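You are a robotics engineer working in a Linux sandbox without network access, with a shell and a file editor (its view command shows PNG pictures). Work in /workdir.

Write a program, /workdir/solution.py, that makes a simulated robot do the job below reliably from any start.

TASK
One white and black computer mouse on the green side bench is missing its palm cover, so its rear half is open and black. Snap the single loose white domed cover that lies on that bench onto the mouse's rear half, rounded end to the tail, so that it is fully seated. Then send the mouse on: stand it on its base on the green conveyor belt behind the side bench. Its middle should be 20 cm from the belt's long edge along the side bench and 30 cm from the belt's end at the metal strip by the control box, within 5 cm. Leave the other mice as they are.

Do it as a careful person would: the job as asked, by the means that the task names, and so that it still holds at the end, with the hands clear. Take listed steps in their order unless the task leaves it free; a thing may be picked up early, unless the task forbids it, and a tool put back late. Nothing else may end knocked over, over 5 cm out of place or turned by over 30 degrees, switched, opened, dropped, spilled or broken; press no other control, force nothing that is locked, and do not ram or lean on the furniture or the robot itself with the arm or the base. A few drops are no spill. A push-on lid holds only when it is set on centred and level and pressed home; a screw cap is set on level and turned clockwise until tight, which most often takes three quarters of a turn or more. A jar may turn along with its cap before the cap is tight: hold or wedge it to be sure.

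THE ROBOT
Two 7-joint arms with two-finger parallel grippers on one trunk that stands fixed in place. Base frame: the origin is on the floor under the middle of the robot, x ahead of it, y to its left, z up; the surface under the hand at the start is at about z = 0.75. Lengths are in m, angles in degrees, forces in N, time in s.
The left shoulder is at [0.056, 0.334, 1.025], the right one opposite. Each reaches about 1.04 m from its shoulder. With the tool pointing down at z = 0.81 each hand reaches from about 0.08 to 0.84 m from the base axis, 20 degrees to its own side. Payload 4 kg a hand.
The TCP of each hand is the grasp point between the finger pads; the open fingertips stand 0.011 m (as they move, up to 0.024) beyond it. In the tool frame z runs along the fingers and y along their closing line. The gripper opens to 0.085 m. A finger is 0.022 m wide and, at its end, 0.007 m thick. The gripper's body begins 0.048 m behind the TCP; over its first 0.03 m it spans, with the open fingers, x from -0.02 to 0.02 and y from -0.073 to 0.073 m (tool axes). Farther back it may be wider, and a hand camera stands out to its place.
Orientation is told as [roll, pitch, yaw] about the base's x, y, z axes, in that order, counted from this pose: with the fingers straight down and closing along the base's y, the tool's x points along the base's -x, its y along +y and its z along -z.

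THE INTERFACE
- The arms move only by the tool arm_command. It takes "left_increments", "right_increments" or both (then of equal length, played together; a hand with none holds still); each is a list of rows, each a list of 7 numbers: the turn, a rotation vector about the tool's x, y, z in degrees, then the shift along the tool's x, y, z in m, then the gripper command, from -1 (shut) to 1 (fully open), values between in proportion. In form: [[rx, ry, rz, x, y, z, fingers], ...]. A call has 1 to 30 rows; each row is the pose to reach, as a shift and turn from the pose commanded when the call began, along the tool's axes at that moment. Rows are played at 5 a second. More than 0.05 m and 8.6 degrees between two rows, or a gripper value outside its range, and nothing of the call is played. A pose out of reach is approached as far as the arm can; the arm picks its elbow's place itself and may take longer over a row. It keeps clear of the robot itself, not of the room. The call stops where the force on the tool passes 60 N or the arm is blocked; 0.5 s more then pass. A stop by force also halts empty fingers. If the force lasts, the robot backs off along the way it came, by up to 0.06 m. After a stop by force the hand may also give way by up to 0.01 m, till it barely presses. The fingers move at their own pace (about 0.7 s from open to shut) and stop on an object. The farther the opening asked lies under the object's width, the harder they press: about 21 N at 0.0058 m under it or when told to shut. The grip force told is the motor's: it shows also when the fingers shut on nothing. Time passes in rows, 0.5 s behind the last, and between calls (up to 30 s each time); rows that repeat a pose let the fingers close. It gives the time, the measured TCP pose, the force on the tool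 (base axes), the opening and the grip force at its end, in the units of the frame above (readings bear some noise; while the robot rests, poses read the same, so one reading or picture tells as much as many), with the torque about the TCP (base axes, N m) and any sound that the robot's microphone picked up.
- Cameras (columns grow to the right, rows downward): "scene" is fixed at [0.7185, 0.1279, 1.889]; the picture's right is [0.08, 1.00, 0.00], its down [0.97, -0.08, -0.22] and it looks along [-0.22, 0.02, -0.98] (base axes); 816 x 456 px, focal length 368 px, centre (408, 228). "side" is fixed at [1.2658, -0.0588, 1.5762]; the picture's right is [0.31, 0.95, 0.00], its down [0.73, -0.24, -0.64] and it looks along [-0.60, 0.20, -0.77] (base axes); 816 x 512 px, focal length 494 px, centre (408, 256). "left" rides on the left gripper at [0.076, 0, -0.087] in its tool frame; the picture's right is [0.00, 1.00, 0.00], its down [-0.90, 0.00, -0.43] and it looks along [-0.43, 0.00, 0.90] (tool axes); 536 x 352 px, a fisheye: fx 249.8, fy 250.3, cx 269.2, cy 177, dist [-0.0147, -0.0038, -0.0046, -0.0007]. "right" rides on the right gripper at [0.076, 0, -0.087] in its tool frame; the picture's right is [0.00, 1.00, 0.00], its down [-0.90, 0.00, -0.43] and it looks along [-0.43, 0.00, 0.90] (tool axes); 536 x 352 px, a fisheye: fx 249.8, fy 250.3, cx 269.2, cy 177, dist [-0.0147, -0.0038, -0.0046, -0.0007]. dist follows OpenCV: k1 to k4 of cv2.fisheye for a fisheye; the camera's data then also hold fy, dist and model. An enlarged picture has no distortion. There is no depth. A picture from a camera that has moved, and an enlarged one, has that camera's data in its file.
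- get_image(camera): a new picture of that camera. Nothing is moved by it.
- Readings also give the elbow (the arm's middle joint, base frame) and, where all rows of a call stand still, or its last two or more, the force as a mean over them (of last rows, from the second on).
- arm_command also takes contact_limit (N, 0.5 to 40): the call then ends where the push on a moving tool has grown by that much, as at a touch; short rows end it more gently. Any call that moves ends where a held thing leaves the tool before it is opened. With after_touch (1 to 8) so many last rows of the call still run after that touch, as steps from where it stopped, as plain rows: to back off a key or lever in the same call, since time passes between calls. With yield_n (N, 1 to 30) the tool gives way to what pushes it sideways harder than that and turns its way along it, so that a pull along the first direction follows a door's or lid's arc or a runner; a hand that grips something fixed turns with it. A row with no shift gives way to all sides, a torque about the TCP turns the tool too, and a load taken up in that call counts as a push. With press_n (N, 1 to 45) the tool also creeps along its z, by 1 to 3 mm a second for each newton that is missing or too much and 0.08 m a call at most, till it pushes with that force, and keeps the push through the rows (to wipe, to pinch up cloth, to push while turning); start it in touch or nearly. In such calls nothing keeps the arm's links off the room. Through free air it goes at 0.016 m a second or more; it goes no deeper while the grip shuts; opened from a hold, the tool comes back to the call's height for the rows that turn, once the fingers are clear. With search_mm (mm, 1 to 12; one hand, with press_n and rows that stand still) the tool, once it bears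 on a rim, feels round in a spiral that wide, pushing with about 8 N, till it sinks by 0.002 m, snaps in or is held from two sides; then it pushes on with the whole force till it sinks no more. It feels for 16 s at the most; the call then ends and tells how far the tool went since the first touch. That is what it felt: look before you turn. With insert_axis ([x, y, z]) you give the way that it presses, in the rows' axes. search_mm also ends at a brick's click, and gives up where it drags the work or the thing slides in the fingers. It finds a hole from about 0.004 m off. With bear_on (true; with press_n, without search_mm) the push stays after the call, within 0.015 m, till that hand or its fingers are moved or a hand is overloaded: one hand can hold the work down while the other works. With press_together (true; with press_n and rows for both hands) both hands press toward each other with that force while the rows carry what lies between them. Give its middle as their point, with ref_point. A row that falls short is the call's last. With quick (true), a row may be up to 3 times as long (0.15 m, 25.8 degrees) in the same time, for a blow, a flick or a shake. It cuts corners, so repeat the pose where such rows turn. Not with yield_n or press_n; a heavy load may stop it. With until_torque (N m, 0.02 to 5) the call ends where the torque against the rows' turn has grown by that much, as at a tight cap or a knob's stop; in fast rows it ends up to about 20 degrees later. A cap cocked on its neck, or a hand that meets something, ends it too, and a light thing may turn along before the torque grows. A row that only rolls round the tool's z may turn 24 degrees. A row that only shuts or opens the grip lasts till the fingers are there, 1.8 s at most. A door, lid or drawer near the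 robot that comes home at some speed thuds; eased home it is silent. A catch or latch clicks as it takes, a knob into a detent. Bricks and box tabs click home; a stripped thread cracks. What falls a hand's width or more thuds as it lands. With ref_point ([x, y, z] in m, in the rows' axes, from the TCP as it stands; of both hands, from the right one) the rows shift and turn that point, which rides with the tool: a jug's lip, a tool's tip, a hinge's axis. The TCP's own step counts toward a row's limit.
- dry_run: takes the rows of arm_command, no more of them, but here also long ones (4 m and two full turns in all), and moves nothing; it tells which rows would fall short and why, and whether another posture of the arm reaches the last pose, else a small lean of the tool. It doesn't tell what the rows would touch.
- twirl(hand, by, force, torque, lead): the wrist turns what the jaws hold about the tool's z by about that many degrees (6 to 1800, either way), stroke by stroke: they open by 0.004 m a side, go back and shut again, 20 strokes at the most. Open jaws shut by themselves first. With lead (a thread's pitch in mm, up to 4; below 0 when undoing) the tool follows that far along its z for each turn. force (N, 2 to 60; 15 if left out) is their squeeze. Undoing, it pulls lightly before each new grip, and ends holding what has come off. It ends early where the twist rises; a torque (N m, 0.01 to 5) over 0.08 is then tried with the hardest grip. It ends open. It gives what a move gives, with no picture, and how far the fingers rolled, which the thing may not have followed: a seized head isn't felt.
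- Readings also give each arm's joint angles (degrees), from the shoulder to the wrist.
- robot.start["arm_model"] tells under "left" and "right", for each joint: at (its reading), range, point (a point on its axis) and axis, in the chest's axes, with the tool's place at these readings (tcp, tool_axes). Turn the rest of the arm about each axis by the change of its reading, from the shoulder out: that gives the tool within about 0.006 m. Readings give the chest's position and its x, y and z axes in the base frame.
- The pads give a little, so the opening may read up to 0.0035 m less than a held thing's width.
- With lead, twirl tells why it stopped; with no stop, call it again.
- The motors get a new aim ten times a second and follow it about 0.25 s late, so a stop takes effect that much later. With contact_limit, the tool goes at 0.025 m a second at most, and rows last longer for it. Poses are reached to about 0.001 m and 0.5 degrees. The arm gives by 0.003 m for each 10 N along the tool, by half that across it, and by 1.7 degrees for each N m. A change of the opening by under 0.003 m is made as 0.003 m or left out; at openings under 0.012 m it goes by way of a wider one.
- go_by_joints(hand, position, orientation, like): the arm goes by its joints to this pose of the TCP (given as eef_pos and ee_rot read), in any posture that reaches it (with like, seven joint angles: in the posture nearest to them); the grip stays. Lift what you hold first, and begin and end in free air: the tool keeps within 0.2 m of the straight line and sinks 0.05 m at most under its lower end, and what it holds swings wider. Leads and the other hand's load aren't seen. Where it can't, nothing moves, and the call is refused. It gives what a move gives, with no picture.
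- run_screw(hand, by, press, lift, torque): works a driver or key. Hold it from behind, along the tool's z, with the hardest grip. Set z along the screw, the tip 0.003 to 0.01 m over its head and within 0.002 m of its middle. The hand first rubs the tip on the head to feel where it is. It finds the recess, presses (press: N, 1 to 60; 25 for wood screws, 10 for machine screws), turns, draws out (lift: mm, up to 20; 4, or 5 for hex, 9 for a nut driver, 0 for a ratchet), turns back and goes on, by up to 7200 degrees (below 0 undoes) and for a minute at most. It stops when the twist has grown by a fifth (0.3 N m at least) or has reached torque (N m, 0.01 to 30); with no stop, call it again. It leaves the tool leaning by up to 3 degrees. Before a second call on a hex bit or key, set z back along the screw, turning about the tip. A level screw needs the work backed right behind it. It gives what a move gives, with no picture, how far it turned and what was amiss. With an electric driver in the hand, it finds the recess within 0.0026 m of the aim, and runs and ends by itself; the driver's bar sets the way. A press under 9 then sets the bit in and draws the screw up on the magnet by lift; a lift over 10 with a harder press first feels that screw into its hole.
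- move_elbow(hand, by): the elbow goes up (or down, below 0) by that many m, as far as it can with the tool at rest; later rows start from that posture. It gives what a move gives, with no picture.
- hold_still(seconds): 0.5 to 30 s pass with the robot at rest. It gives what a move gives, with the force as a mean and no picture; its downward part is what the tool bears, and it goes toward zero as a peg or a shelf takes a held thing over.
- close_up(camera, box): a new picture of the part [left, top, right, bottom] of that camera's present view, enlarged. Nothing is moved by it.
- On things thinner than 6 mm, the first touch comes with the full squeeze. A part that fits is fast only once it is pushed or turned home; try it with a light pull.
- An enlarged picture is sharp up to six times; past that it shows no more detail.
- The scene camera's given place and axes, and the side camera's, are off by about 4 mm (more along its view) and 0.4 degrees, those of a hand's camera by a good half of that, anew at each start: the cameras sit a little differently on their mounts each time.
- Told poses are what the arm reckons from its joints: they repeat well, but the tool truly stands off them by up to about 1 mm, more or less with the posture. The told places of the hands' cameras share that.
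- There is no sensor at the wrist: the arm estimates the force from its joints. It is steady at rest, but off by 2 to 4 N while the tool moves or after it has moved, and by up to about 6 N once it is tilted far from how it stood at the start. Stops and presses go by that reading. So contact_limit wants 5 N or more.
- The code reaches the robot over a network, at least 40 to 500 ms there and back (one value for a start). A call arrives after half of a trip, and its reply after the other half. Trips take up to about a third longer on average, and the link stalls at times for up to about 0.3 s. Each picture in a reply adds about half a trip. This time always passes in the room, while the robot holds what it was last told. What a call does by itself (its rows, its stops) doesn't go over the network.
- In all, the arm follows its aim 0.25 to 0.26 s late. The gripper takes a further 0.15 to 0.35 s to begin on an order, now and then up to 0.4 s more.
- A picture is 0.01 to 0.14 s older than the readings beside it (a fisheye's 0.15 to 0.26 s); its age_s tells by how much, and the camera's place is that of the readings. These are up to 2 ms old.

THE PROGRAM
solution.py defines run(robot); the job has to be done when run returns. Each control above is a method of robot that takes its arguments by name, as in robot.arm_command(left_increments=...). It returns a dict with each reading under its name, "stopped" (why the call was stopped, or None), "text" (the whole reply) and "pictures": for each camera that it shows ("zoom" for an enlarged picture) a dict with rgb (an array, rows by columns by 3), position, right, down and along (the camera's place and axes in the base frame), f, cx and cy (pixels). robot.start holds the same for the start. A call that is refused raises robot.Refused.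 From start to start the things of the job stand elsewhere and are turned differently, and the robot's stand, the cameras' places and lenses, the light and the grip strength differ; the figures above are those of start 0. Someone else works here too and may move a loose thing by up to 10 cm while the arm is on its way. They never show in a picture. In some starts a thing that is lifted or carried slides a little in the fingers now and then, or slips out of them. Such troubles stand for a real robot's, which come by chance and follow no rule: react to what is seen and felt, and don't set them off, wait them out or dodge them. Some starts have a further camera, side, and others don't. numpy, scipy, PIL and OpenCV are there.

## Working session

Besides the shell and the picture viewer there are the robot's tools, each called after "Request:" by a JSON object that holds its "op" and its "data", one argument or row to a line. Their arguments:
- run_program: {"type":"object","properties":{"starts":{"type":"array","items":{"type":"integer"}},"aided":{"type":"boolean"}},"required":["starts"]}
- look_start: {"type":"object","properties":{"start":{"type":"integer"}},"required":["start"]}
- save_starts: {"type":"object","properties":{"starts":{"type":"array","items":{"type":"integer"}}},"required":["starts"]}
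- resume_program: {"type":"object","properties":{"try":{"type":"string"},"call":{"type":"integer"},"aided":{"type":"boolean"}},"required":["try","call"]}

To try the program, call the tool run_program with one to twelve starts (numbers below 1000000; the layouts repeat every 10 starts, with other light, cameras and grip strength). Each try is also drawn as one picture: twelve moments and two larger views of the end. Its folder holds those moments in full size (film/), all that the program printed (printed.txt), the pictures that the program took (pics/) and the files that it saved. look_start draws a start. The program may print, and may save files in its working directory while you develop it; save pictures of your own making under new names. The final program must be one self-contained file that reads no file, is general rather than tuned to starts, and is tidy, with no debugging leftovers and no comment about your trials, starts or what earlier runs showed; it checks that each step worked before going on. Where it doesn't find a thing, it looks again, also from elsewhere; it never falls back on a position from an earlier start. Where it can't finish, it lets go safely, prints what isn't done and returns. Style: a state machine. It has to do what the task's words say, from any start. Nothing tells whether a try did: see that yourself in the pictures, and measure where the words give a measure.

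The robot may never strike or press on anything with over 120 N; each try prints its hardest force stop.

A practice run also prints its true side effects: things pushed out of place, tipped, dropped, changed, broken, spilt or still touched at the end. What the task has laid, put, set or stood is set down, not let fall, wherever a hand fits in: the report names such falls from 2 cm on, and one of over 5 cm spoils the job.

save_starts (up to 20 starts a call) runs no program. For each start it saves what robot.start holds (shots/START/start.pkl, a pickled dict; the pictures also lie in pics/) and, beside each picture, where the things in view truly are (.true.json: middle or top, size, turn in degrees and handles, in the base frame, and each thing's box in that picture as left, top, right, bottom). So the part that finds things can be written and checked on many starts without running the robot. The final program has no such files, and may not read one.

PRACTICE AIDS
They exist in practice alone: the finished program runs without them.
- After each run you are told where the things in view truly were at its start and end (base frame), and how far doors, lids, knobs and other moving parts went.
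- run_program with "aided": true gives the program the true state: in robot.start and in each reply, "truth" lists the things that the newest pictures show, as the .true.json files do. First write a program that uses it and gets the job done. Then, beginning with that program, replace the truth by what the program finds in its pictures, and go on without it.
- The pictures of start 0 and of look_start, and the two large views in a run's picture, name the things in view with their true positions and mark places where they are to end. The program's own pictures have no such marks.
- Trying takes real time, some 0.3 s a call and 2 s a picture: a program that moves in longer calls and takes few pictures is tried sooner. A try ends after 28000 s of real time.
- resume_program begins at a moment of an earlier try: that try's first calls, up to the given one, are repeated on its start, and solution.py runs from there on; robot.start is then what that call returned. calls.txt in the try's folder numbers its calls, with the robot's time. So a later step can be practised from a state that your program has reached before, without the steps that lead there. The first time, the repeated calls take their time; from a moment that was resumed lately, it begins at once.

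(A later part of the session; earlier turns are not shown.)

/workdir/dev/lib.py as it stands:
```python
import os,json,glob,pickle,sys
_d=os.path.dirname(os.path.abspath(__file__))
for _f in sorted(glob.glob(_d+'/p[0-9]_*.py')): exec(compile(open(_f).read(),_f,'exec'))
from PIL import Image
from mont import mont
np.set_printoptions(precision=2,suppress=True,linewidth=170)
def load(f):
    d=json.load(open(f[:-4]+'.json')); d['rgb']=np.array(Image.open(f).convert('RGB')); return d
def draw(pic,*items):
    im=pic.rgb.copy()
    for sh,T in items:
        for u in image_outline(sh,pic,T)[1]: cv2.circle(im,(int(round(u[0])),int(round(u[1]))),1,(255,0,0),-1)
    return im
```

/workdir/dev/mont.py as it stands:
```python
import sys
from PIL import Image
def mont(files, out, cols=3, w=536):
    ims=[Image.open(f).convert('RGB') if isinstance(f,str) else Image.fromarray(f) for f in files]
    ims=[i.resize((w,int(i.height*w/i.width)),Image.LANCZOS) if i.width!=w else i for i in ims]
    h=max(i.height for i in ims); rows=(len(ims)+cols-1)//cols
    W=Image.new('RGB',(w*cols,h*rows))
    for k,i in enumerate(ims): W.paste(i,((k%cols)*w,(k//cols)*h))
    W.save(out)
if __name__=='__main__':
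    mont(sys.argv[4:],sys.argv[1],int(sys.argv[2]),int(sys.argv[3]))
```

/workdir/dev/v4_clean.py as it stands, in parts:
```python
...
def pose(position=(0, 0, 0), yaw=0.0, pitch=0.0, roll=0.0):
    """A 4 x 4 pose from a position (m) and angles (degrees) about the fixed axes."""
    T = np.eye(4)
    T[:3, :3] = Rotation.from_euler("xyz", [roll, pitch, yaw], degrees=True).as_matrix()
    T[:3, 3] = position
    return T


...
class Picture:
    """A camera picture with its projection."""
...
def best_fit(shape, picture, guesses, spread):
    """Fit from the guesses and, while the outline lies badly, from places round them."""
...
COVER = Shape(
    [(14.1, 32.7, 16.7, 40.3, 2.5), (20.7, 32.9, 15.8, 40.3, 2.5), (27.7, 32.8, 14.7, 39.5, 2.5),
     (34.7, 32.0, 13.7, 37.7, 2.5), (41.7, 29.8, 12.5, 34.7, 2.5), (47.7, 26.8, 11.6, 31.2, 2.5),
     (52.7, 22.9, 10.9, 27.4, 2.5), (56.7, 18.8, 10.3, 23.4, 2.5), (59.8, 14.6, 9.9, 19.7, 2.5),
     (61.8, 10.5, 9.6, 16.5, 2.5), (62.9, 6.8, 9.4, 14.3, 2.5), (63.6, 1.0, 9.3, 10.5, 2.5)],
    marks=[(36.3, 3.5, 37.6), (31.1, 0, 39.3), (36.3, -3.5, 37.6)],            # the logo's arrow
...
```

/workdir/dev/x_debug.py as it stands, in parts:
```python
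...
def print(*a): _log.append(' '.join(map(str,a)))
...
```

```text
truly, at the start (base frame, m): finished mouse middle [0.536, 0.053, 0.769], turned -152.0 degrees; conveyor belt top [0.83, 0.2, 0.753], turned -90.0 degrees; white palm cover middle [0.44, -0.08, 0.762], turned -90.0 degrees; left mouse button middle [0.658, -0.074, 0.78], turned to -0.0 degrees (shut 0.0, open 1.0); frosted light guide middle [0.615, -0.265, 0.757], turned -81.0 degrees; scroll wheel middle [0.655, -0.054, 0.777], turned to -0.0 degrees (shut 0.0, open 360.0); yellow speed button middle [0.679, -0.061, 0.787], slid to -0.0 (shut 0.0, open 0.001); right mouse button middle [0.668, -0.039, 0.78], turned to -0.0 degrees (shut 0.0, open 1.0); right mouse button middle [0.54, 0.085, 0.777], turned to -0.0 degrees (shut 0.0, open 1.0); scroll wheel middle [0.52, 0.084, 0.774], turned to -0.0 degrees (shut 0.0, open 360.0); yellow speed button middle [0.532, 0.062, 0.784], slid to -0.0 (shut 0.0, open 0.001); frosted light guide middle [0.63, -0.288, 0.759], turned 0.0 degrees; frosted light guide middle [0.643, -0.275, 0.752], turned -157.0 degrees; left mouse button middle [0.508, 0.068, 0.777], turned to -0.0 degrees (shut 0.0, open 1.0); frosted light guide middle [0.645, -0.289, 0.758], turned -134.0 degrees; frosted light guide middle [0.541, 0.044, 0.778], turned -152.0 degrees
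truly, at the end (base frame, m): finished mouse middle [0.789, 0.098, 0.772], turned -108.0 degrees; conveyor belt top [0.83, 0.2, 0.753], turned -90.0 degrees; bag of light guides middle [0.455, 0.45, 0.798], turned -90.0 degrees; left mouse button middle [0.653, 0.495, 0.78], turned to -0.0 degrees (shut 0.0, open 1.0); scroll wheel middle [0.649, 0.514, 0.777], turned to -0.0 degrees (shut 0.0, open 360.0); yellow speed button middle [0.673, 0.51, 0.787], slid to -0.0 (shut 0.0, open 0.001); yellow thumb button middle [0.664, 0.48, 0.775], slid to -0.0 (shut 0.0, open 0.001); right mouse button middle [0.66, 0.531, 0.78], turned to -0.0 degrees (shut 0.0, open 1.0); frosted light guide middle [0.693, 0.506, 0.781], turned -101.0 degrees; left mouse button middle [0.654, 0.589, 0.78], turned to -0.0 degrees (shut 0.0, open 1.0); loose-covered mouse middle [0.682, 0.508, 0.772], turned -101.0 degrees; yellow thumb button middle [0.664, 0.573, 0.775], slid to -0.0 (shut 0.0, open 0.001); scroll wheel middle [0.65, 0.609, 0.777], turned to -0.0 degrees (shut 0.0, open 360.0); yellow speed button middle [0.674, 0.603, 0.787], slid to -0.0 (shut 0.0, open 0.001); frosted light guide middle [0.655, -0.314, 0.77], turned -180.0 degrees; frosted light guide middle [0.656, -0.318, 0.761], turned -111.0 degrees
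truly, parts that move: left mouse button turns from 0 (shut) to 1 (open) degrees: -0 at the start, -0 to -0 on the way, -0 at the end; scroll wheel turns from 0 (shut) to 360 (open) degrees: -0 at the start, -0 to -0 on the way, -0 at the end; yellow speed button slides from 0 (shut) to 1 (open) mm: -0 at the start, -0 to -0 on the way, -0 at the end; right mouse button turns from 0 (shut) to 1 (open) degrees: -0 at the start, -0 to -0 on the way, -0 at the end; right mouse button turns from 0 (shut) to 1 (open) degrees: -0 at the start, -0 to -0 on the way, -0 at the end; scroll wheel turns from 0 (shut) to 360 (open) degrees: -0 at the start, -0 to -0 on the way, -0 at the end; left mouse button turns from 0 (shut) to 1 (open) degrees: -0 at the start, -0 to -0 on the way, -0 at the end; left mouse button turns from 0 (shut) to 1 (open) degrees: -0 at the start, -0 to -0 on the way, -0 at the end
Done: the cover is seated and the mouse stands on the belt.

start 8544: the program ran to its end; ended at 108 s after 57 calls; force stops 0; side effects: none; picture: runs/030_start8544/film.png
truly, at the start (base frame, m): finished mouse middle [0.506, 0.143, 0.769], turned -125.0 degrees; conveyor belt top [0.83, 0.25, 0.753], turned -90.0 degrees; white palm cover middle [0.44, -0.03, 0.762], turned -90.0 degrees; left mouse button middle [0.658, -0.024, 0.78], turned to -0.0 degrees (shut 0.0, open 1.0); frosted light guide middle [0.615, -0.215, 0.757], turned -81.0 degrees; scroll wheel middle [0.655, -0.004, 0.777], turned to -0.0 degrees (shut 0.0, open 360.0); yellow speed button middle [0.679, -0.011, 0.787], slid to -0.0 (shut 0.0, open 0.001); right mouse button middle [0.495, 0.173, 0.777], turned to -0.0 degrees (shut 0.0, open 1.0); frosted light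 guide middle [0.63, -0.238, 0.759], turned 0.0 degrees; yellow speed button middle [0.499, 0.148, 0.784], slid to -0.0 (shut 0.0, open 0.001); frosted light guide middle [0.643, -0.225, 0.752], turned -157.0 degrees; scroll wheel middle [0.478, 0.162, 0.774], turned to -0.0 degrees (shut 0.0, open 360.0); frosted light guide middle [0.645, -0.239, 0.758], turned -134.0 degrees; right mouse button middle [0.668, 0.011, 0.78], turned to -0.0 degrees (shut 0.0, open 1.0); left mouse button middle [0.474, 0.143, 0.777], turned to -0.0 degrees (shut 0.0, open 1.0); frosted light guide middle [0.648, -0.251, 0.76], turned -110.0 degrees
truly, at the end (base frame, m): finished mouse middle [0.783, 0.15, 0.772], turned -105.0 degrees; conveyor belt top [0.83, 0.25, 0.753], turned -90.0 degrees; bag of light guides middle [0.455, 0.5, 0.798], turned -90.0 degrees; left mouse button middle [0.653, 0.545, 0.78], turned to -0.0 degrees (shut 0.0, open 1.0); scroll wheel middle [0.649, 0.564, 0.777], turned to -0.0 degrees (shut 0.0, open 360.0); yellow thumb button middle [0.664, 0.53, 0.775], slid to -0.0 (shut 0.0, open 0.001); yellow speed button middle [0.673, 0.56, 0.787], slid to -0.0 (shut 0.0, open 0.001); right mouse button middle [0.66, 0.581, 0.78], turned to -0.0 degrees (shut 0.0, open 1.0); frosted light guide middle [0.693, 0.556, 0.781], turned -101.0 degrees; loose-covered mouse middle [0.682, 0.558, 0.772], turned -101.0 degrees; left mouse button middle [0.654, 0.639, 0.78], turned to -0.0 degrees (shut 0.0, open 1.0); yellow thumb button middle [0.664, 0.623, 0.775], slid to -0.0 (shut 0.0, open 0.001); white palm cover middle [0.72, 0.551, 0.777], turned -101.0 degrees; scroll wheel middle [0.65, 0.659, 0.777], turned to -0.0 degrees (shut 0.0, open 360.0);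 frosted light guide middle [0.655, -0.264, 0.77], turned -180.0 degrees; yellow speed button middle [0.674, 0.653, 0.787], slid to -0.0 (shut 0.0, open 0.001)
truly, parts that move: left mouse button turns from 0 (shut) to 1 (open) degrees: -0 at the start, -0 to -0 on the way, -0 at the end; scroll wheel turns from 0 (shut) to 360 (open) degrees: -0 at the start, -0 to -0 on the way, -0 at the end; yellow speed button slides from 0 (shut) to 1 (open) mm: -0 at the start, -0 to -0 on the way, -0 at the end; right mouse button turns from 0 (shut) to 1 (open) degrees: -0 at the start, -0 to -0 on the way, -0 at the end; scroll wheel turns from 0 (shut) to 360 (open) degrees: -0 at the start, -0 to -0 on the way, -0 at the end; right mouse button turns from 0 (shut) to 1 (open) degrees: -0 at the start, -0 to -0 on the way, -0 at the end; left mouse button turns from 0 (shut) to 1 (open) degrees: -0 at the start, -0 to -0 on the way, -0 at the end; left mouse button turns from 0 (shut) to 1 (open) degrees: -0 at the start, -0 to -0 on the way, -0 at the end
Done: the cover is seated and the mouse stands on the belt.

start 9655: the program ran to its end; ended at 101 s after 58 calls; force stops 0; side effects: none; picture: runs/030_start9655/film.png
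truly, at the start (base frame, m): finished mouse middle [0.565, 0.064, 0.769], turned 59.0 degrees; conveyor belt top [0.88, 0.2, 0.753], turned -90.0 degrees; frosted light guide middle [0.555, 0.07, 0.778], turned 59.0 degrees; yellow speed button middle [0.573, 0.059, 0.784], slid to -0.0 (shut 0.0, open 0.001); left mouse button middle [0.597, 0.066, 0.777], turned to -0.0 degrees (shut 0.0, open 1.0); right mouse button middle [0.578, 0.035, 0.777], turned to -0.0 degrees (shut 0.0, open 1.0); scroll wheel middle [0.594, 0.047, 0.774], turned to -0.0 degrees (shut 0.0, open 360.0); white palm cover middle [0.49, -0.08, 0.762], turned -90.0 degrees; bag of light guides middle [0.505, 0.451, 0.798], turned -90.0 degrees; right mouse button middle [0.718, -0.039, 0.78], turned to -0.0 degrees (shut 0.0, open 1.0); frosted light guide middle [0.665, -0.265, 0.757], turned -81.0 degrees; scroll wheel middle [0.705, -0.054, 0.777], turned to -0.0 degrees (shut 0.0, open 360.0); left mouse button middle [0.708, -0.074, 0.78], turned to -0.0 degrees (shut 0.0, open 1.0); yellow speed button middle [0.729, -0.061, 0.787], slid to -0.0 (shut 0.0, open 0.001); frosted light guide middle [0.68, -0.288, 0.759], turned 0.0 degrees; frosted light guide middle [0.693, -0.275, 0.752], turned -157.0 degrees
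truly, at the end (base frame, m): finished mouse middle [0.839, 0.1, 0.772], turned 73.0 degrees; conveyor belt top [0.88, 0.2, 0.753], turned -90.0 degrees; bag of light guides middle [0.505, 0.451, 0.798], turned -90.0 degrees; left mouse button middle [0.703, 0.495, 0.78], turned to -0.0 degrees (shut 0.0, open 1.0); scroll wheel middle [0.698, 0.515, 0.777], turned to -0.0 degrees (shut 0.0, open 360.0); yellow thumb button middle [0.714, 0.48, 0.775], slid to -0.0 (shut 0.0, open 0.001); yellow speed button middle [0.723, 0.51, 0.787], slid to -0.0 (shut 0.0, open 0.001); right mouse button middle [0.71, 0.531, 0.78], turned to -0.0 degrees (shut 0.0, open 1.0); left mouse button middle [0.703, 0.589, 0.78], turned to -0.0 degrees (shut 0.0, open 1.0); yellow thumb button middle [0.714, 0.573, 0.775], slid to -0.0 (shut 0.0, open 0.001); loose-covered mouse middle [0.732, 0.508, 0.772], turned -101.0 degrees; scroll wheel middle [0.7, 0.609, 0.777], turned to -0.0 degrees (shut 0.0, open 360.0); frosted light guide middle [0.705, -0.314, 0.77], turned -179.0 degrees; frosted light guide middle [0.68, -0.288, 0.759], turned 0.0 degrees; yellow speed button middle [0.724, 0.603, 0.787], slid to -0.0 (shut 0.0, open 0.001); frosted light guide middle [0.706, -0.318, 0.761], turned -111.0 degrees
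truly, parts that move: yellow speed button slides from 0 (shut) to 1 (open) mm: -0 at the start, -0 to -0 on the way, -0 at the end; left mouse button turns from 0 (shut) to 1 (open) degrees: -0 at the start, -0 to -0 on the way, -0 at the end; right mouse button turns from 0 (shut) to 1 (open) degrees: -0 at the start, -0 to -0 on the way, -0 at the end; scroll wheel turns from 0 (shut) to 360 (open) degrees: -0 at the start, -0 to -0 on the way, 0 at the end; right mouse button turns from 0 (shut) to 1 (open) degrees: -0 at the start, -0 to -0 on the way, -0 at the end; scroll wheel turns from 0 (shut) to 360 (open) degrees: -0 at the start, -0 to -0 on the way, -0 at the end; left mouse button turns from 0 (shut) to 1 (open) degrees: -0 at the start, -0 to -0 on the way, -0 at the end; left mouse button turns from 0 (shut) to 1 (open) degrees: -0 at the start, -0 to -0 on the way, -0 at the end
Done: the cover is seated and the mouse stands on the belt.

start 10766: the program ran to its end; ended at 87 s after 58 calls; force stops 0; side effects: none; picture: runs/030_start10766/film.png
truly, at the start (base frame, m): finished mouse middle [0.566, 0.001, 0.769], turned 63.0 degrees; conveyor belt top [0.88, 0.15, 0.753], turned -90.0 degrees; white palm cover middle [0.49, -0.13, 0.762], turned -90.0 degrees; frosted light guide middle [0.556, 0.006, 0.778], turned 63.0 degrees; yellow speed button middle [0.574, -0.003, 0.784], slid to -0.0 (shut 0.0, open 0.001); left mouse button middle [0.597, 0.005, 0.777], turned to -0.0 degrees (shut 0.0, open 1.0); right mouse button middle [0.581, -0.027, 0.777], turned to -0.0 degrees (shut 0.0, open 1.0); frosted light guide middle [0.665, -0.316, 0.757], turned -81.0 degrees; scroll wheel middle [0.596, -0.015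, 0.774], turned to -0.0 degrees (shut 0.0, open 360.0); bag of light guides middle [0.505, 0.4, 0.798], turned -90.0 degrees; left mouse button middle [0.708, -0.124, 0.78], turned to -0.0 degrees (shut 0.0, open 1.0); frosted light guide middle [0.68, -0.338, 0.759], turned 0.0 degrees; scroll wheel middle [0.705, -0.104, 0.777], turned to -0.0 degrees (shut 0.0, open 360.0); frosted light guide middle [0.693, -0.325, 0.752], turned -157.0 degrees; frosted light guide middle [0.695, -0.339, 0.758], turned -134.0 degrees; yellow speed button middle [0.729, -0.111, 0.787], slid to -0.0 (shut 0.0, open 0.001)
truly, at the end (base frame, m): finished mouse middle [0.835, 0.049, 0.772], turned 70.0 degrees; conveyor belt top [0.88, 0.15, 0.753], turned -90.0 degrees; bag of light guides middle [0.505, 0.4, 0.798], turned -90.0 degrees; scroll wheel middle [0.699, 0.464, 0.777], turned to -0.0 degrees (shut 0.0, open 360.0); left mouse button middle [0.703, 0.445, 0.78], turned to -0.0 degrees (shut 0.0, open 1.0); right mouse button middle [0.71, 0.481, 0.78], turned to -0.0 degrees (shut 0.0, open 1.0); yellow speed button middle [0.723, 0.46, 0.787], slid to -0.0 (shut 0.0, open 0.001); left mouse button middle [0.704, 0.539, 0.78], turned to -0.0 degrees (shut 0.0, open 1.0); yellow thumb button middle [0.714, 0.43, 0.775], slid to -0.0 (shut 0.0, open 0.001); scroll wheel middle [0.7, 0.559, 0.777], turned to -0.0 degrees (shut 0.0, open 360.0); yellow thumb button middle [0.714, 0.523, 0.775], slid to -0.0 (shut 0.0, open 0.001); frosted light guide middle [0.68, -0.338, 0.759], turned 0.0 degrees; frosted light guide middle [0.705, -0.364, 0.77], turned -180.0 degrees; yellow speed button middle [0.724, 0.553, 0.787], slid to -0.0 (shut 0.0, open 0.001); frosted light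 guide middle [0.665, -0.316, 0.757], turned -81.0 degrees; frosted light guide middle [0.706, -0.368, 0.761], turned -111.0 degrees
truly, parts that move: yellow speed button slides from 0 (shut) to 1 (open) mm: -0 at the start, -0 to -0 on the way, -0 at the end; left mouse button turns from 0 (shut) to 1 (open) degrees: -0 at the start, -0 to -0 on the way, -0 at the end; right mouse button turns from 0 (shut) to 1 (open) degrees: -0 at the start, -0 to -0 on the way, -0 at the end; scroll wheel turns from 0 (shut) to 360 (open) degrees: -0 at the start, -0 to -0 on the way, 0 at the end; left mouse button turns from 0 (shut) to 1 (open) degrees: -0 at the start, -0 to -0 on the way, -0 at the end; scroll wheel turns from 0 (shut) to 360 (open) degrees: -0 at the start, -0 to -0 on the way, -0 at the end; scroll wheel turns from 0 (shut) to 360 (open) degrees: -0 at the start, -0 to -0 on the way, -0 at the end; left mouse button turns from 0 (shut) to 1 (open) degrees: -0 at the start, -0 to -0 on the way, -0 at the end
Done: the cover is seated and the mouse stands on the belt.

start 21877: the program ran to its end; ended at 91 s after 59 calls; force stops 0; side effects: none; picture: runs/030_start21877/film.png
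truly, at the start (base frame, m): finished mouse middle [0.472, 0.05, 0.769], turned -141.0 degrees; conveyor belt top [0.83, 0.2, 0.753], turned -90.0 degrees; white palm cover middle [0.44, -0.08, 0.762], turned -90.0 degrees; frosted light guide middle [0.615, -0.265, 0.757], turned -81.0 degrees; left mouse button middle [0.658, -0.074, 0.78], turned to -0.0 degrees (shut 0.0, open 1.0); right mouse button middle [0.47, 0.082, 0.777], turned to -0.0 degrees (shut 0.0, open 1.0); yellow speed button middle [0.466, 0.057, 0.784], slid to -0.0 (shut 0.0, open 0.001); scroll wheel middle [0.451, 0.076, 0.774], turned to -0.0 degrees (shut 0.0, open 360.0); frosted light guide middle [0.63, -0.288, 0.759], turned 0.0 degrees; scroll wheel middle [0.655, -0.054, 0.777], turned to -0.0 degrees (shut 0.0, open 360.0); yellow speed button middle [0.679, -0.061, 0.787], slid to -0.0 (shut 0.0, open 0.001); frosted light guide middle [0.643, -0.275, 0.752], turned -157.0 degrees; frosted light guide middle [0.645, -0.289, 0.758], turned -134.0 degrees; left mouse button middle [0.441, 0.059, 0.777], turned to -0.0 degrees (shut 0.0, open 1.0); frosted light guide middle [0.648, -0.301, 0.76], turned -110.0 degrees; frosted light guide middle [0.655, -0.314, 0.77], turned -180.0 degrees
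truly, at the end (base frame, m): finished mouse middle [0.785, 0.101, 0.772], turned -108.0 degrees; conveyor belt top [0.83, 0.2, 0.753], turned -90.0 degrees; bag of light guides middle [0.455, 0.45, 0.798], turned -90.0 degrees; left mouse button middle [0.653, 0.495, 0.78], turned to -0.0 degrees (shut 0.0, open 1.0); scroll wheel middle [0.649, 0.514, 0.777], turned to -0.0 degrees (shut 0.0, open 360.0); yellow speed button middle [0.673, 0.51, 0.787], slid to -0.0 (shut 0.0, open 0.001); yellow thumb button middle [0.664, 0.48, 0.775], slid to -0.0 (shut 0.0, open 0.001); right mouse button middle [0.66, 0.531, 0.78], turned to -0.0 degrees (shut 0.0, open 1.0); left mouse button middle [0.654, 0.589, 0.78], turned to -0.0 degrees (shut 0.0, open 1.0); loose-covered mouse middle [0.682, 0.508, 0.772], turned -101.0 degrees; yellow thumb button middle [0.664, 0.573, 0.775], slid to -0.0 (shut 0.0, open 0.001); scroll wheel middle [0.65, 0.609, 0.777], turned to -0.0 degrees (shut 0.0, open 360.0); yellow speed button middle [0.674, 0.603, 0.787], slid to -0.0 (shut 0.0, open 0.001); frosted light guide middle [0.655, -0.314, 0.77], turned -180.0 degrees; frosted light guide middle [0.656, -0.318, 0.761], turned -111.0 degrees; white palm cover middle [0.72, 0.501, 0.777], turned -101.0 degrees
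truly, parts that move: left mouse button turns from 0 (shut) to 1 (open) degrees: -0 at the start, -0 to -0 on the way, -0 at the end; right mouse button turns from 0 (shut) to 1 (open) degrees: -0 at the start, -0 to -0 on the way, -0 at the end; yellow speed button slides from 0 (shut) to 1 (open) mm: -0 at the start, -0 to -0 on the way, -0 at the end; scroll wheel turns from 0 (shut) to 360 (open) degrees: -0 at the start, -0 to -0 on the way, -0 at the end; scroll wheel turns from 0 (shut) to 360 (open) degrees: -0 at the start, -0 to -0 on the way, -0 at the end; left mouse button turns from 0 (shut) to 1 (open) degrees: -0 at the start, -0 to -0 on the way, -0 at the end; left mouse button turns from 0 (shut) to 1 (open) degrees: -0 at the start, -0 to -0 on the way, -0 at the end; scroll wheel turns from 0 (shut) to 360 (open) degrees: -0 at the start, -0 to -0 on the way, -0 at the end
Done: the cover is seated and the mouse stands on the belt.

start 32988: the program ran to its end; ended at 124 s after 61 calls; force stops 0; side effects: none; picture: runs/030_start32988/film.png
truly, at the start (base frame, m): finished mouse middle [0.484, 0.094, 0.769], turned 156.0 degrees; conveyor belt top [0.83, 0.2, 0.753], turned -90.0 degrees; white palm cover middle [0.44, -0.08, 0.762], turned -90.0 degrees; left mouse button middle [0.658, -0.074, 0.78], turned to -0.0 degrees (shut 0.0, open 1.0); yellow speed button middle [0.488, 0.103, 0.784], slid to -0.0 (shut 0.0, open 0.001); left mouse button middle [0.478, 0.126, 0.777], turned to -0.0 degrees (shut 0.0, open 1.0); frosted light guide middle [0.615, -0.265, 0.757], turned -81.0 degrees; scroll wheel middle [0.655, -0.054, 0.777], turned to -0.0 degrees (shut 0.0, open 360.0); frosted light guide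 middle [0.48, 0.085, 0.778], turned 156.0 degrees; yellow speed button middle [0.679, -0.061, 0.787], slid to -0.0 (shut 0.0, open 0.001); scroll wheel middle [0.498, 0.126, 0.774], turned to -0.0 degrees (shut 0.0, open 360.0); right mouse button middle [0.511, 0.111, 0.777], turned to -0.0 degrees (shut 0.0, open 1.0); frosted light guide middle [0.63, -0.288, 0.759], turned 0.0 degrees; right mouse button middle [0.668, -0.039, 0.78], turned to -0.0 degrees (shut 0.0, open 1.0); frosted light guide middle [0.643, -0.275, 0.752], turned -157.0 degrees; frosted light guide middle [0.645, -0.289, 0.758], turned -134.0 degrees
truly, at the end (base frame, m): finished mouse middle [0.786, 0.104, 0.772], turned -107.0 degrees; conveyor belt top [0.83, 0.2, 0.753], turned -90.0 degrees; bag of light guides middle [0.455, 0.45, 0.798], turned -90.0 degrees; left mouse button middle [0.653, 0.495, 0.78], turned to -0.0 degrees (shut 0.0, open 1.0); scroll wheel middle [0.649, 0.514, 0.777], turned to -0.0 degrees (shut 0.0, open 360.0); yellow speed button middle [0.673, 0.51, 0.787], slid to -0.0 (shut 0.0, open 0.001); right mouse button middle [0.66, 0.531, 0.78], turned to -0.0 degrees (shut 0.0, open 1.0); frosted light guide middle [0.693, 0.506, 0.781], turned -101.0 degrees; left mouse button middle [0.654, 0.589, 0.78], turned to -0.0 degrees (shut 0.0, open 1.0); loose-covered mouse middle [0.682, 0.508, 0.772], turned -101.0 degrees; scroll wheel middle [0.65, 0.609, 0.777], turned to -0.0 degrees (shut 0.0, open 360.0); yellow speed button middle [0.674, 0.603, 0.787], slid to -0.0 (shut 0.0, open 0.001); frosted light guide middle [0.655, -0.314, 0.77], turned -180.0 degrees; frosted light guide middle [0.656, -0.318, 0.761], turned -111.0 degrees; frosted light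 guide middle [0.63, -0.288, 0.759], turned 0.0 degrees; white palm cover middle [0.72, 0.501, 0.777], turned -101.0 degrees
truly, parts that move: left mouse button turns from 0 (shut) to 1 (open) degrees: -0 at the start, -0 to -0 on the way, -0 at the end; yellow speed button slides from 0 (shut) to 1 (open) mm: -0 at the start, -0 to -0 on the way, -0 at the end; left mouse button turns from 0 (shut) to 1 (open) degrees: -0 at the start, -0 to -0 on the way, -0 at the end; scroll wheel turns from 0 (shut) to 360 (open) degrees: -0 at the start, -0 to -0 on the way, -0 at the end; scroll wheel turns from 0 (shut) to 360 (open) degrees: -0 at the start, -0 to -0 on the way, 0 at the end; right mouse button turns from 0 (shut) to 1 (open) degrees: -0 at the start, -0 to -0 on the way, -0 at the end; right mouse button turns from 0 (shut) to 1 (open) degrees: -0 at the start, -0 to -0 on the way, -0 at the end; left mouse button turns from 0 (shut) to 1 (open) degrees: -0 at the start, -0 to -0 on the way, -0 at the end
Done: the cover is seated and the mouse stands on the belt.

start 43099: the program ran to its end; ended at 82 s after 55 calls; force stops 0; side effects: none; picture: runs/030_start43099/film.png
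truly, at the start (base frame, m): finished mouse middle [0.457, 0.1, 0.769], turned 12.0 degrees; conveyor belt top [0.83, 0.2, 0.753], turned -90.0 degrees; bag of light guides middle [0.455, 0.45, 0.798], turned -90.0 degrees; frosted light guide middle [0.455, 0.111, 0.778], turned 12.0 degrees; white palm cover middle [0.44, -0.08, 0.762], turned -90.0 degrees; yellow thumb button middle [0.49, 0.094, 0.772], slid to -0.0 (shut 0.0, open 0.001); yellow speed button middle [0.459, 0.091, 0.784], slid to -0.0 (shut 0.0, open 0.001); frosted light guide middle [0.615, -0.265, 0.757], turned -81.0 degrees; left mouse button middle [0.48, 0.078, 0.777], turned to -0.0 degrees (shut 0.0, open 1.0); left mouse button middle [0.658, -0.074, 0.78], turned to -0.0 degrees (shut 0.0, open 1.0); yellow thumb button middle [0.664, 0.48, 0.775], slid to -0.0 (shut 0.0, open 0.001); frosted light guide middle [0.63, -0.288, 0.759], turned 0.0 degrees; left mouse button middle [0.653, 0.495, 0.78], turned to -0.0 degrees (shut 0.0, open 1.0); scroll wheel middle [0.655, -0.054, 0.777], turned to -0.0 degrees (shut 0.0, open 360.0); frosted light guide middle [0.643, -0.275, 0.752], turned -157.0 degrees; yellow speed button middle [0.679, -0.061, 0.787], slid to -0.0 (shut 0.0, open 0.001)
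truly, at the end (base frame, m): finished mouse middle [0.781, 0.104, 0.772], turned 72.0 degrees; conveyor belt top [0.83, 0.2, 0.753], turned -90.0 degrees; bag of light guides middle [0.455, 0.45, 0.798], turned -90.0 degrees; left mouse button middle [0.653, 0.495, 0.78], turned to -0.0 degrees (shut 0.0, open 1.0); scroll wheel middle [0.649, 0.514, 0.777], turned to -0.0 degrees (shut 0.0, open 360.0); yellow speed button middle [0.673, 0.51, 0.787], slid to -0.0 (shut 0.0, open 0.001); yellow thumb button middle [0.664, 0.48, 0.775], slid to -0.0 (shut 0.0, open 0.001); right mouse button middle [0.66, 0.531, 0.78], turned to -0.0 degrees (shut 0.0, open 1.0); left mouse button middle [0.654, 0.589, 0.78], turned to -0.0 degrees (shut 0.0, open 1.0); loose-covered mouse middle [0.682, 0.508, 0.772], turned -101.0 degrees; yellow thumb button middle [0.664, 0.573, 0.775], slid to -0.0 (shut 0.0, open 0.001); scroll wheel middle [0.65, 0.609, 0.777], turned to -0.0 degrees (shut 0.0, open 360.0); yellow speed button middle [0.674, 0.603, 0.787], slid to -0.0 (shut 0.0, open 0.001); frosted light guide middle [0.655, -0.314, 0.77], turned -180.0 degrees; frosted light guide middle [0.656, -0.318, 0.761], turned -111.0 degrees; frosted light guide middle [0.63, -0.288, 0.759], turned 0.0 degrees
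truly, parts that move: yellow thumb button slides from 0 (shut) to 1 (open) mm: -0 at the start, -0 to -0 on the way, -0 at the end; yellow speed button slides from 0 (shut) to 1 (open) mm: -0 at the start, -0 to -0 on the way, -0 at the end; left mouse button turns from 0 (shut) to 1 (open) degrees: -0 at the start, -0 to -0 on the way, -0 at the end; left mouse button turns from 0 (shut) to 1 (open) degrees: -0 at the start, -0 to -0 on the way, -0 at the end; left mouse button turns from 0 (shut) to 1 (open) degrees: -0 at the start, -0 to -0 on the way, -0 at the end; scroll wheel turns from 0 (shut) to 360 (open) degrees: -0 at the start, -0 to -0 on the way, -0 at the end; scroll wheel turns from 0 (shut) to 360 (open) degrees: -0 at the start, -0 to -0 on the way, -0 at the end; scroll wheel turns from 0 (shut) to 360 (open) degrees: -0 at the start, -0 to -0 on the way, -0 at the end
Done: the cover is seated and the mouse stands on the belt.

start 654320: the program ran to its end; ended at 95 s after 56 calls; force stops 0; side effects: none; picture: runs/030_start654320/film.png
truly, at the start (base frame, m): finished mouse middle [0.476, 0.127, 0.769], turned 75.0 degrees; conveyor belt top [0.83, 0.25, 0.753], turned -90.0 degrees; left mouse button middle [0.658, -0.024, 0.78], turned to -0.0 degrees (shut 0.0, open 1.0); white palm cover middle [0.44, -0.03, 0.762], turned -90.0 degrees; scroll wheel middle [0.655, -0.004, 0.777], turned to -0.0 degrees (shut 0.0, open 360.0); yellow speed button middle [0.679, -0.011, 0.787], slid to -0.0 (shut 0.0, open 0.001); right mouse button middle [0.668, 0.011, 0.78], turned to -0.0 degrees (shut 0.0, open 1.0); frosted light guide middle [0.615, -0.215, 0.757], turned -81.0 degrees; finished mouse middle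 [0.688, -0.013, 0.772], turned -105.0 degrees; frosted light guide middle [0.63, -0.238, 0.759], turned 0.0 degrees; frosted light guide middle [0.643, -0.225, 0.752], turned -157.0 degrees; white palm cover middle [0.726, -0.023, 0.777], turned -105.0 degrees; right mouse button middle [0.496, 0.102, 0.777], turned to -0.0 degrees (shut 0.0, open 1.0); frosted light guide middle [0.645, -0.239, 0.758], turned -134.0 degrees; frosted light guide middle [0.648, -0.251, 0.76], turned -110.0 degrees; frosted light guide middle [0.655, -0.264, 0.77], turned -180.0 degrees
truly, at the end (base frame, m): finished mouse middle [0.783, 0.151, 0.772], turned 75.0 degrees; conveyor belt top [0.83, 0.25, 0.753], turned -90.0 degrees; bag of light guides middle [0.455, 0.5, 0.798], turned -90.0 degrees; left mouse button middle [0.653, 0.545, 0.78], turned to -0.0 degrees (shut 0.0, open 1.0); scroll wheel middle [0.649, 0.564, 0.777], turned to -0.0 degrees (shut 0.0, open 360.0); yellow speed button middle [0.673, 0.56, 0.787], slid to -0.0 (shut 0.0, open 0.001); right mouse button middle [0.66, 0.581, 0.78], turned to -0.0 degrees (shut 0.0, open 1.0); loose-covered mouse middle [0.682, 0.558, 0.772], turned -101.0 degrees; left mouse button middle [0.654, 0.639, 0.78], turned to -0.0 degrees (shut 0.0, open 1.0); white palm cover middle [0.72, 0.551, 0.777], turned -101.0 degrees; scroll wheel middle [0.65, 0.659, 0.777], turned to -0.0 degrees (shut 0.0, open 360.0); yellow speed button middle [0.674, 0.653, 0.787], slid to -0.0 (shut 0.0, open 0.001); frosted light guide middle [0.655, -0.264, 0.77], turned -180.0 degrees; frosted light guide middle [0.656, -0.268, 0.761], turned -111.0 degrees; frosted light guide middle [0.67, -0.275, 0.762], turned -8.0 degrees; frosted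 light guide middle [0.63, -0.238, 0.759], turned 0.0 degrees
truly, parts that move: left mouse button turns from 0 (shut) to 1 (open) degrees: -0 at the start, -0 to -0 on the way, -0 at the end; scroll wheel turns from 0 (shut) to 360 (open) degrees: -0 at the start, -0 to -0 on the way, -0 at the end; yellow speed button slides from 0 (shut) to 1 (open) mm: -0 at the start, -0 to -0 on the way, -0 at the end; right mouse button turns from 0 (shut) to 1 (open) degrees: -0 at the start, -0 to -0 on the way, -0 at the end; right mouse button turns from 0 (shut) to 1 (open) degrees: -0 at the start, -0 to -0 on the way, -0 at the end; left mouse button turns from 0 (shut) to 1 (open) degrees: -0 at the start, -0 to -0 on the way, -0 at the end; scroll wheel turns from 0 (shut) to 360 (open) degrees: -0 at the start, -0 to -0 on the way, -0 at the end; yellow thumb button slides from 0 (shut) to 1 (open) mm: -0 at the start, -0 to -0 on the way, -0 at the end
Done: the cover is seated and the mouse stands on the belt.

start 765437: the program ran to its end; ended at 96 s after 58 calls; force stops 0; side effects: none; picture: runs/030_start765437/film.png
truly, at the start (base frame, m): finished mouse middle [0.472, 0.05, 0.769], turned -141.0 degrees; conveyor belt top [0.83, 0.2, 0.753], turned -90.0 degrees; bag of light guides middle [0.455, 0.451, 0.798], turned -90.0 degrees; right mouse button middle [0.47, 0.082, 0.777], turned to -0.0 degrees (shut 0.0, open 1.0); white palm cover middle [0.44, -0.08, 0.762], turned -90.0 degrees; scroll wheel middle [0.451, 0.076, 0.774], turned to -0.0 degrees (shut 0.0, open 360.0); frosted light guide middle [0.615, -0.265, 0.757], turned -81.0 degrees; yellow speed button middle [0.466, 0.057, 0.784], slid to -0.0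 (shut 0.0, open 0.001); left mouse button middle [0.441, 0.059, 0.777], turned to -0.0 degrees (shut 0.0, open 1.0); frosted light guide middle [0.63, -0.288, 0.759], turned 0.0 degrees; left mouse button middle [0.658, -0.074, 0.78], turned to -0.0 degrees (shut 0.0, open 1.0); frosted light guide middle [0.479, 0.041, 0.778], turned -141.0 degrees; frosted light guide middle [0.643, -0.275, 0.752], turned -157.0 degrees; frosted light guide middle [0.645, -0.289, 0.758], turned -134.0 degrees; frosted light guide middle [0.655, -0.314, 0.77], turned -179.0 degrees; frosted light guide middle [0.648, -0.301, 0.76], turned -110.0 degrees
truly, at the end (base frame, m): finished mouse middle [0.782, 0.098, 0.772], turned -108.0 degrees; conveyor belt top [0.83, 0.2, 0.753], turned -90.0 degrees; bag of light guides middle [0.455, 0.451, 0.798], turned -90.0 degrees; left mouse button middle [0.653, 0.495, 0.78], turned to -0.0 degrees (shut 0.0, open 1.0); scroll wheel middle [0.648, 0.515, 0.777], turned to -0.0 degrees (shut 0.0, open 360.0); yellow speed button middle [0.673, 0.51, 0.787], slid to -0.0 (shut 0.0, open 0.001); right mouse button middle [0.66, 0.531, 0.78], turned to -0.0 degrees (shut 0.0, open 1.0); left mouse button middle [0.653, 0.589, 0.78], turned to -0.0 degrees (shut 0.0, open 1.0); loose-covered mouse middle [0.682, 0.508, 0.772], turned -101.0 degrees; yellow thumb button middle [0.664, 0.573, 0.775], slid to -0.0 (shut 0.0, open 0.001); scroll wheel middle [0.65, 0.609, 0.777], turned to -0.0 degrees (shut 0.0, open 360.0); yellow speed button middle [0.674, 0.603, 0.787], slid to -0.0 (shut 0.0, open 0.001); frosted light guide middle [0.655, -0.314, 0.77], turned -179.0 degrees; frosted light guide middle [0.656, -0.318, 0.761], turned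 -111.0 degrees; white palm cover middle [0.72, 0.501, 0.777], turned -101.0 degrees; frosted light guide middle [0.63, -0.288, 0.759], turned 0.0 degrees
truly, parts that move: right mouse button turns from 0 (shut) to 1 (open) degrees: -0 at the start, -0 to -0 on the way, -0 at the end; scroll wheel turns from 0 (shut) to 360 (open) degrees: -0 at the start, -0 to -0 on the way, -0 at the end; yellow speed button slides from 0 (shut) to 1 (open) mm: -0 at the start, -0 to -0 on the way, -0 at the end; left mouse button turns from 0 (shut) to 1 (open) degrees: -0 at the start, -0 to -0 on the way, -0 at the end; left mouse button turns from 0 (shut) to 1 (open) degrees: -0 at the start, -0 to -0 on the way, -0 at the end; left mouse button turns from 0 (shut) to 1 (open) degrees: -0 at the start, -0 to -0 on the way, -0 at the end; yellow thumb button slides from 0 (shut) to 1 (open) mm: -0 at the start, -0 to -0 on the way, -0 at the end; left mouse button turns from 0 (shut) to 1 (open) degrees: -0 at the start, -0 to -0 on the way, -0 at the end
Done: the cover is seated and the mouse stands on the belt.
```

```bash
cd /workdir && sed -n '18,46p' runs/030_start7433/calls.txt | cut -c1-170; ls runs/030_start7433 runs/030_start7433/film; grep -l -i "left the tool\|thud" runs/030*/calls.txt; python3 - <<'E'
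import sys,glob; sys.path.insert(0,'dev')
from mont import mont
D=sorted(glob.glob('runs/030_*'),key=lambda d:int(d.split('start')[1]))
mont([sorted(glob.glob(d+'/pics/*zoom.png'))[-4] for d in D],'/tmp/m.png',6,240)
E
```

```text
18 30.1 s close_up
19 30.7 s close_up
20 32.4 s arm_command
21 32.8 s close_up
22 33.3 s close_up
23 35.4 s arm_command
24 38.7 s arm_command
25 39.1 s close_up
26 39.7 s close_up
27 41.5 s arm_command
28 43.6 s arm_command
29 44.9 s arm_command
30 45.2 s close_up
31 45.8 s close_up
32 47.3 s arm_command
33 49.5 s arm_command
34 51.4 s arm_command
35 55.1 s arm_command
36 57.6 s arm_command
37 59.7 s arm_command
38 61.9 s arm_command
39 63.2 s arm_command
40 63.5 s close_up
41 64.1 s close_up
42 66.2 s arm_command
43 69.8 s arm_command
44 71.1 s arm_command
45 74.6 s arm_command
46 75.9 s arm_command
runs/030_start7433:
calls.txt
film
film.png
pics
printed.txt
solution.py

runs/030_start7433/film:
00_0s.png
01_11s.png
02_17s.png
03_28s.png
04_39s.png
05_51s.png
06_58s.png
07_70s.png
08_83s.png
09_95s.png
10_103s.png
11_113s.png
```

View /tmp/m.png

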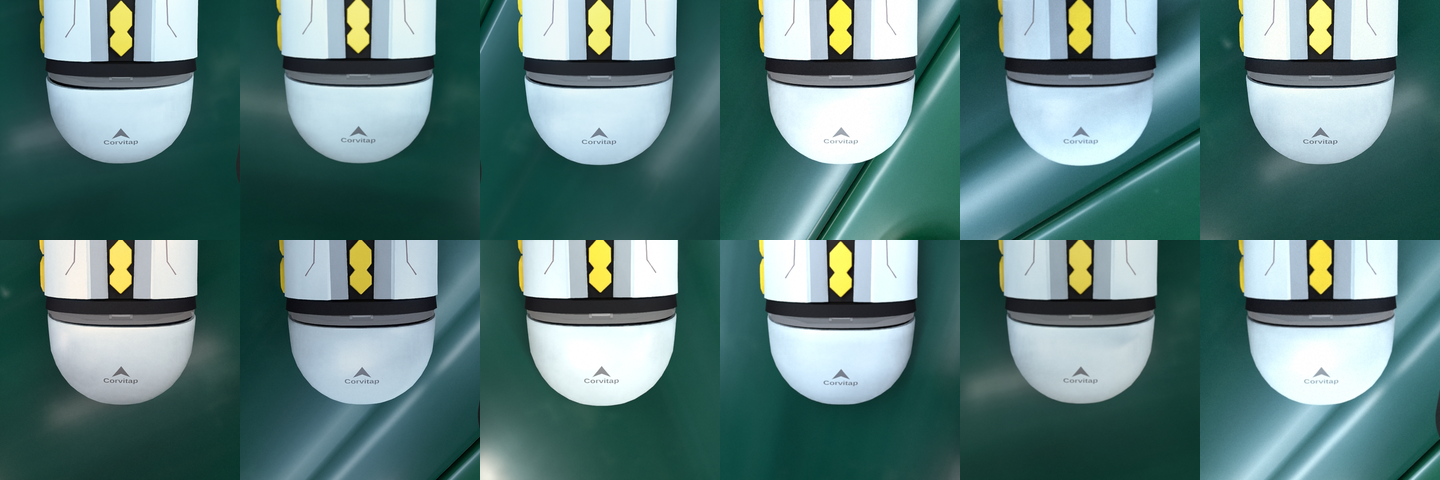

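```bash
cd /workdir && python3 - <<'E'
import sys,glob,json,numpy as np; sys.path.insert(0,'dev')
from lib import *
D=sorted(glob.glob('runs/030_*'),key=lambda d:int(d.split('start')[1]))
mont([sorted(glob.glob(d+'/pics/*zoom.png'))[-1] for d in D],'/tmp/m.png',6,240)
M={0:(.476,.127,75),1:(.469,.036,98),2:(.53,.085,31),3:(.536,.053,-152),4:(.506,.143,-125),5:(.565,.064,59),6:(.566,.001,63),7:(.472,.05,-141),8:(.484,.094,156),9:(.457,.1,12)}
for d in D:
    s=int(d.split('start')[1]); x,y,a=M[s%10]
    for f in sorted(glob.glob(d+'/pics/*zoom.png')):
        P=Picture(load(f))
        if P.eye[2]<0.925 and norm(P.eye[:2]-(x,y))<0.06:
            G=pose((x,y,0.787),a+90); G[:2,3]=P.eye[:2]+0.0355*G[:2,0]
            T,sc=best_fit(COVER,P,[G,G@pose(pitch=-6)],(6,4,4,3,8,4))
            print(s,f[-12:],'%.2f'%sc,'roll,pitch',Rotation.from_matrix(T[:3,:3]).as_euler('xyz',degrees=True)[:2].round(1)); break
E
```

```text
4100 019_zoom.png 0.75 roll,pitch [-1.6 -6.4]
5211 020_zoom.png 0.75 roll,pitch [ 0.8 -1.1]
6322 019_zoom.png 0.76 roll,pitch [-0.1 -0.2]
7433 019_zoom.png 0.77 roll,pitch [ 0.2 -0.5]
8544 018_zoom.png 0.74 roll,pitch [ 0.7 -0.8]
9655 019_zoom.png 0.77 roll,pitch [-0.7 -0.7]
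10766 019_zoom.png 0.77 roll,pitch [-0.7 -0.4]
21877 017_zoom.png 0.84 roll,pitch [ 0.3 -0.7]
32988 021_zoom.png 0.75 roll,pitch [ 1.2 -4.3]
43099 019_zoom.png 0.76 roll,pitch [ 0.3 -1.1]
654320 019_zoom.png 0.77 roll,pitch [ 0.8 -0.8]
765437 018_zoom.png 0.76 roll,pitch [ 0.7 -0.9]
```

View /tmp/m.png

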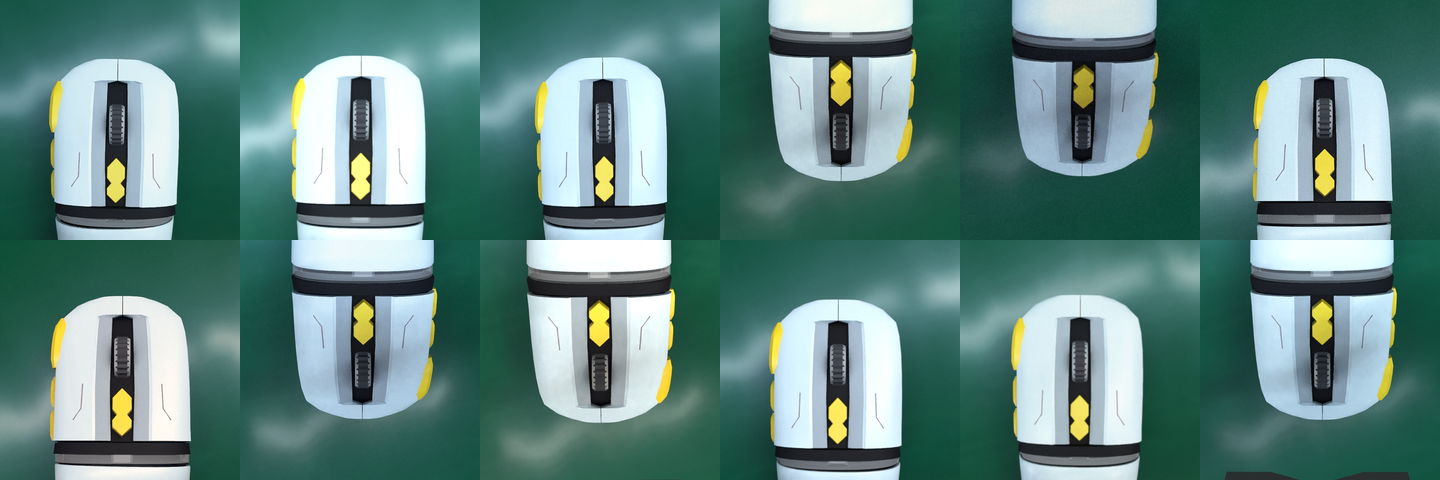

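View /workdir/runs/030_start765437/film.png

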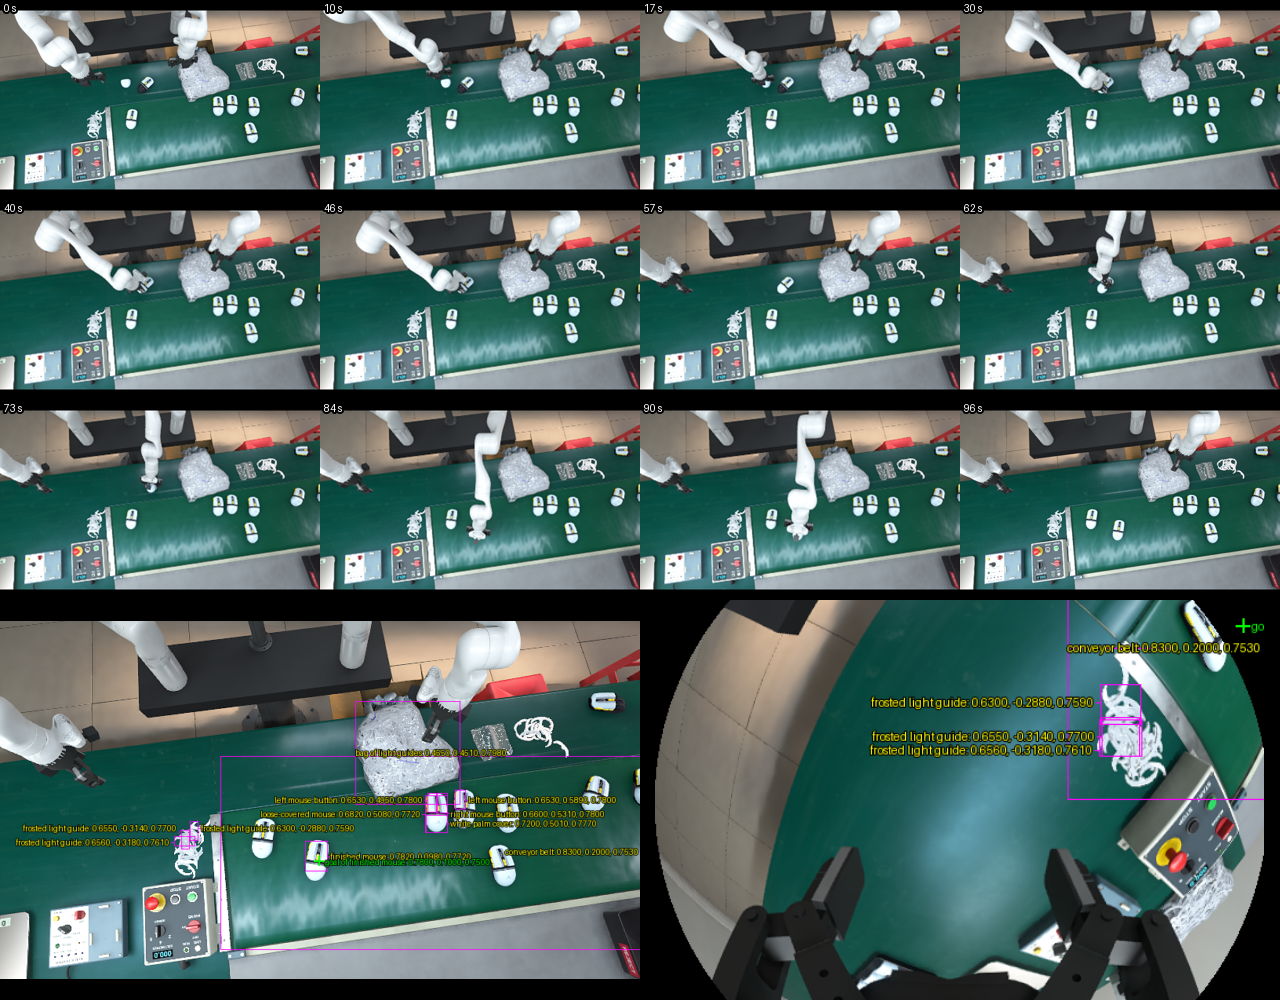

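```bash
cd /workdir && md5sum solution.py runs/030_start765437/solution.py && cat runs/030*/printed.txt | sort | uniq -c
```

```text
1cdcef2afe2b945a72a74424fae25770  solution.py
1cdcef2afe2b945a72a74424fae25770  runs/030_start765437/solution.py
     12 Done: the cover is seated and the mouse stands on the belt.
```

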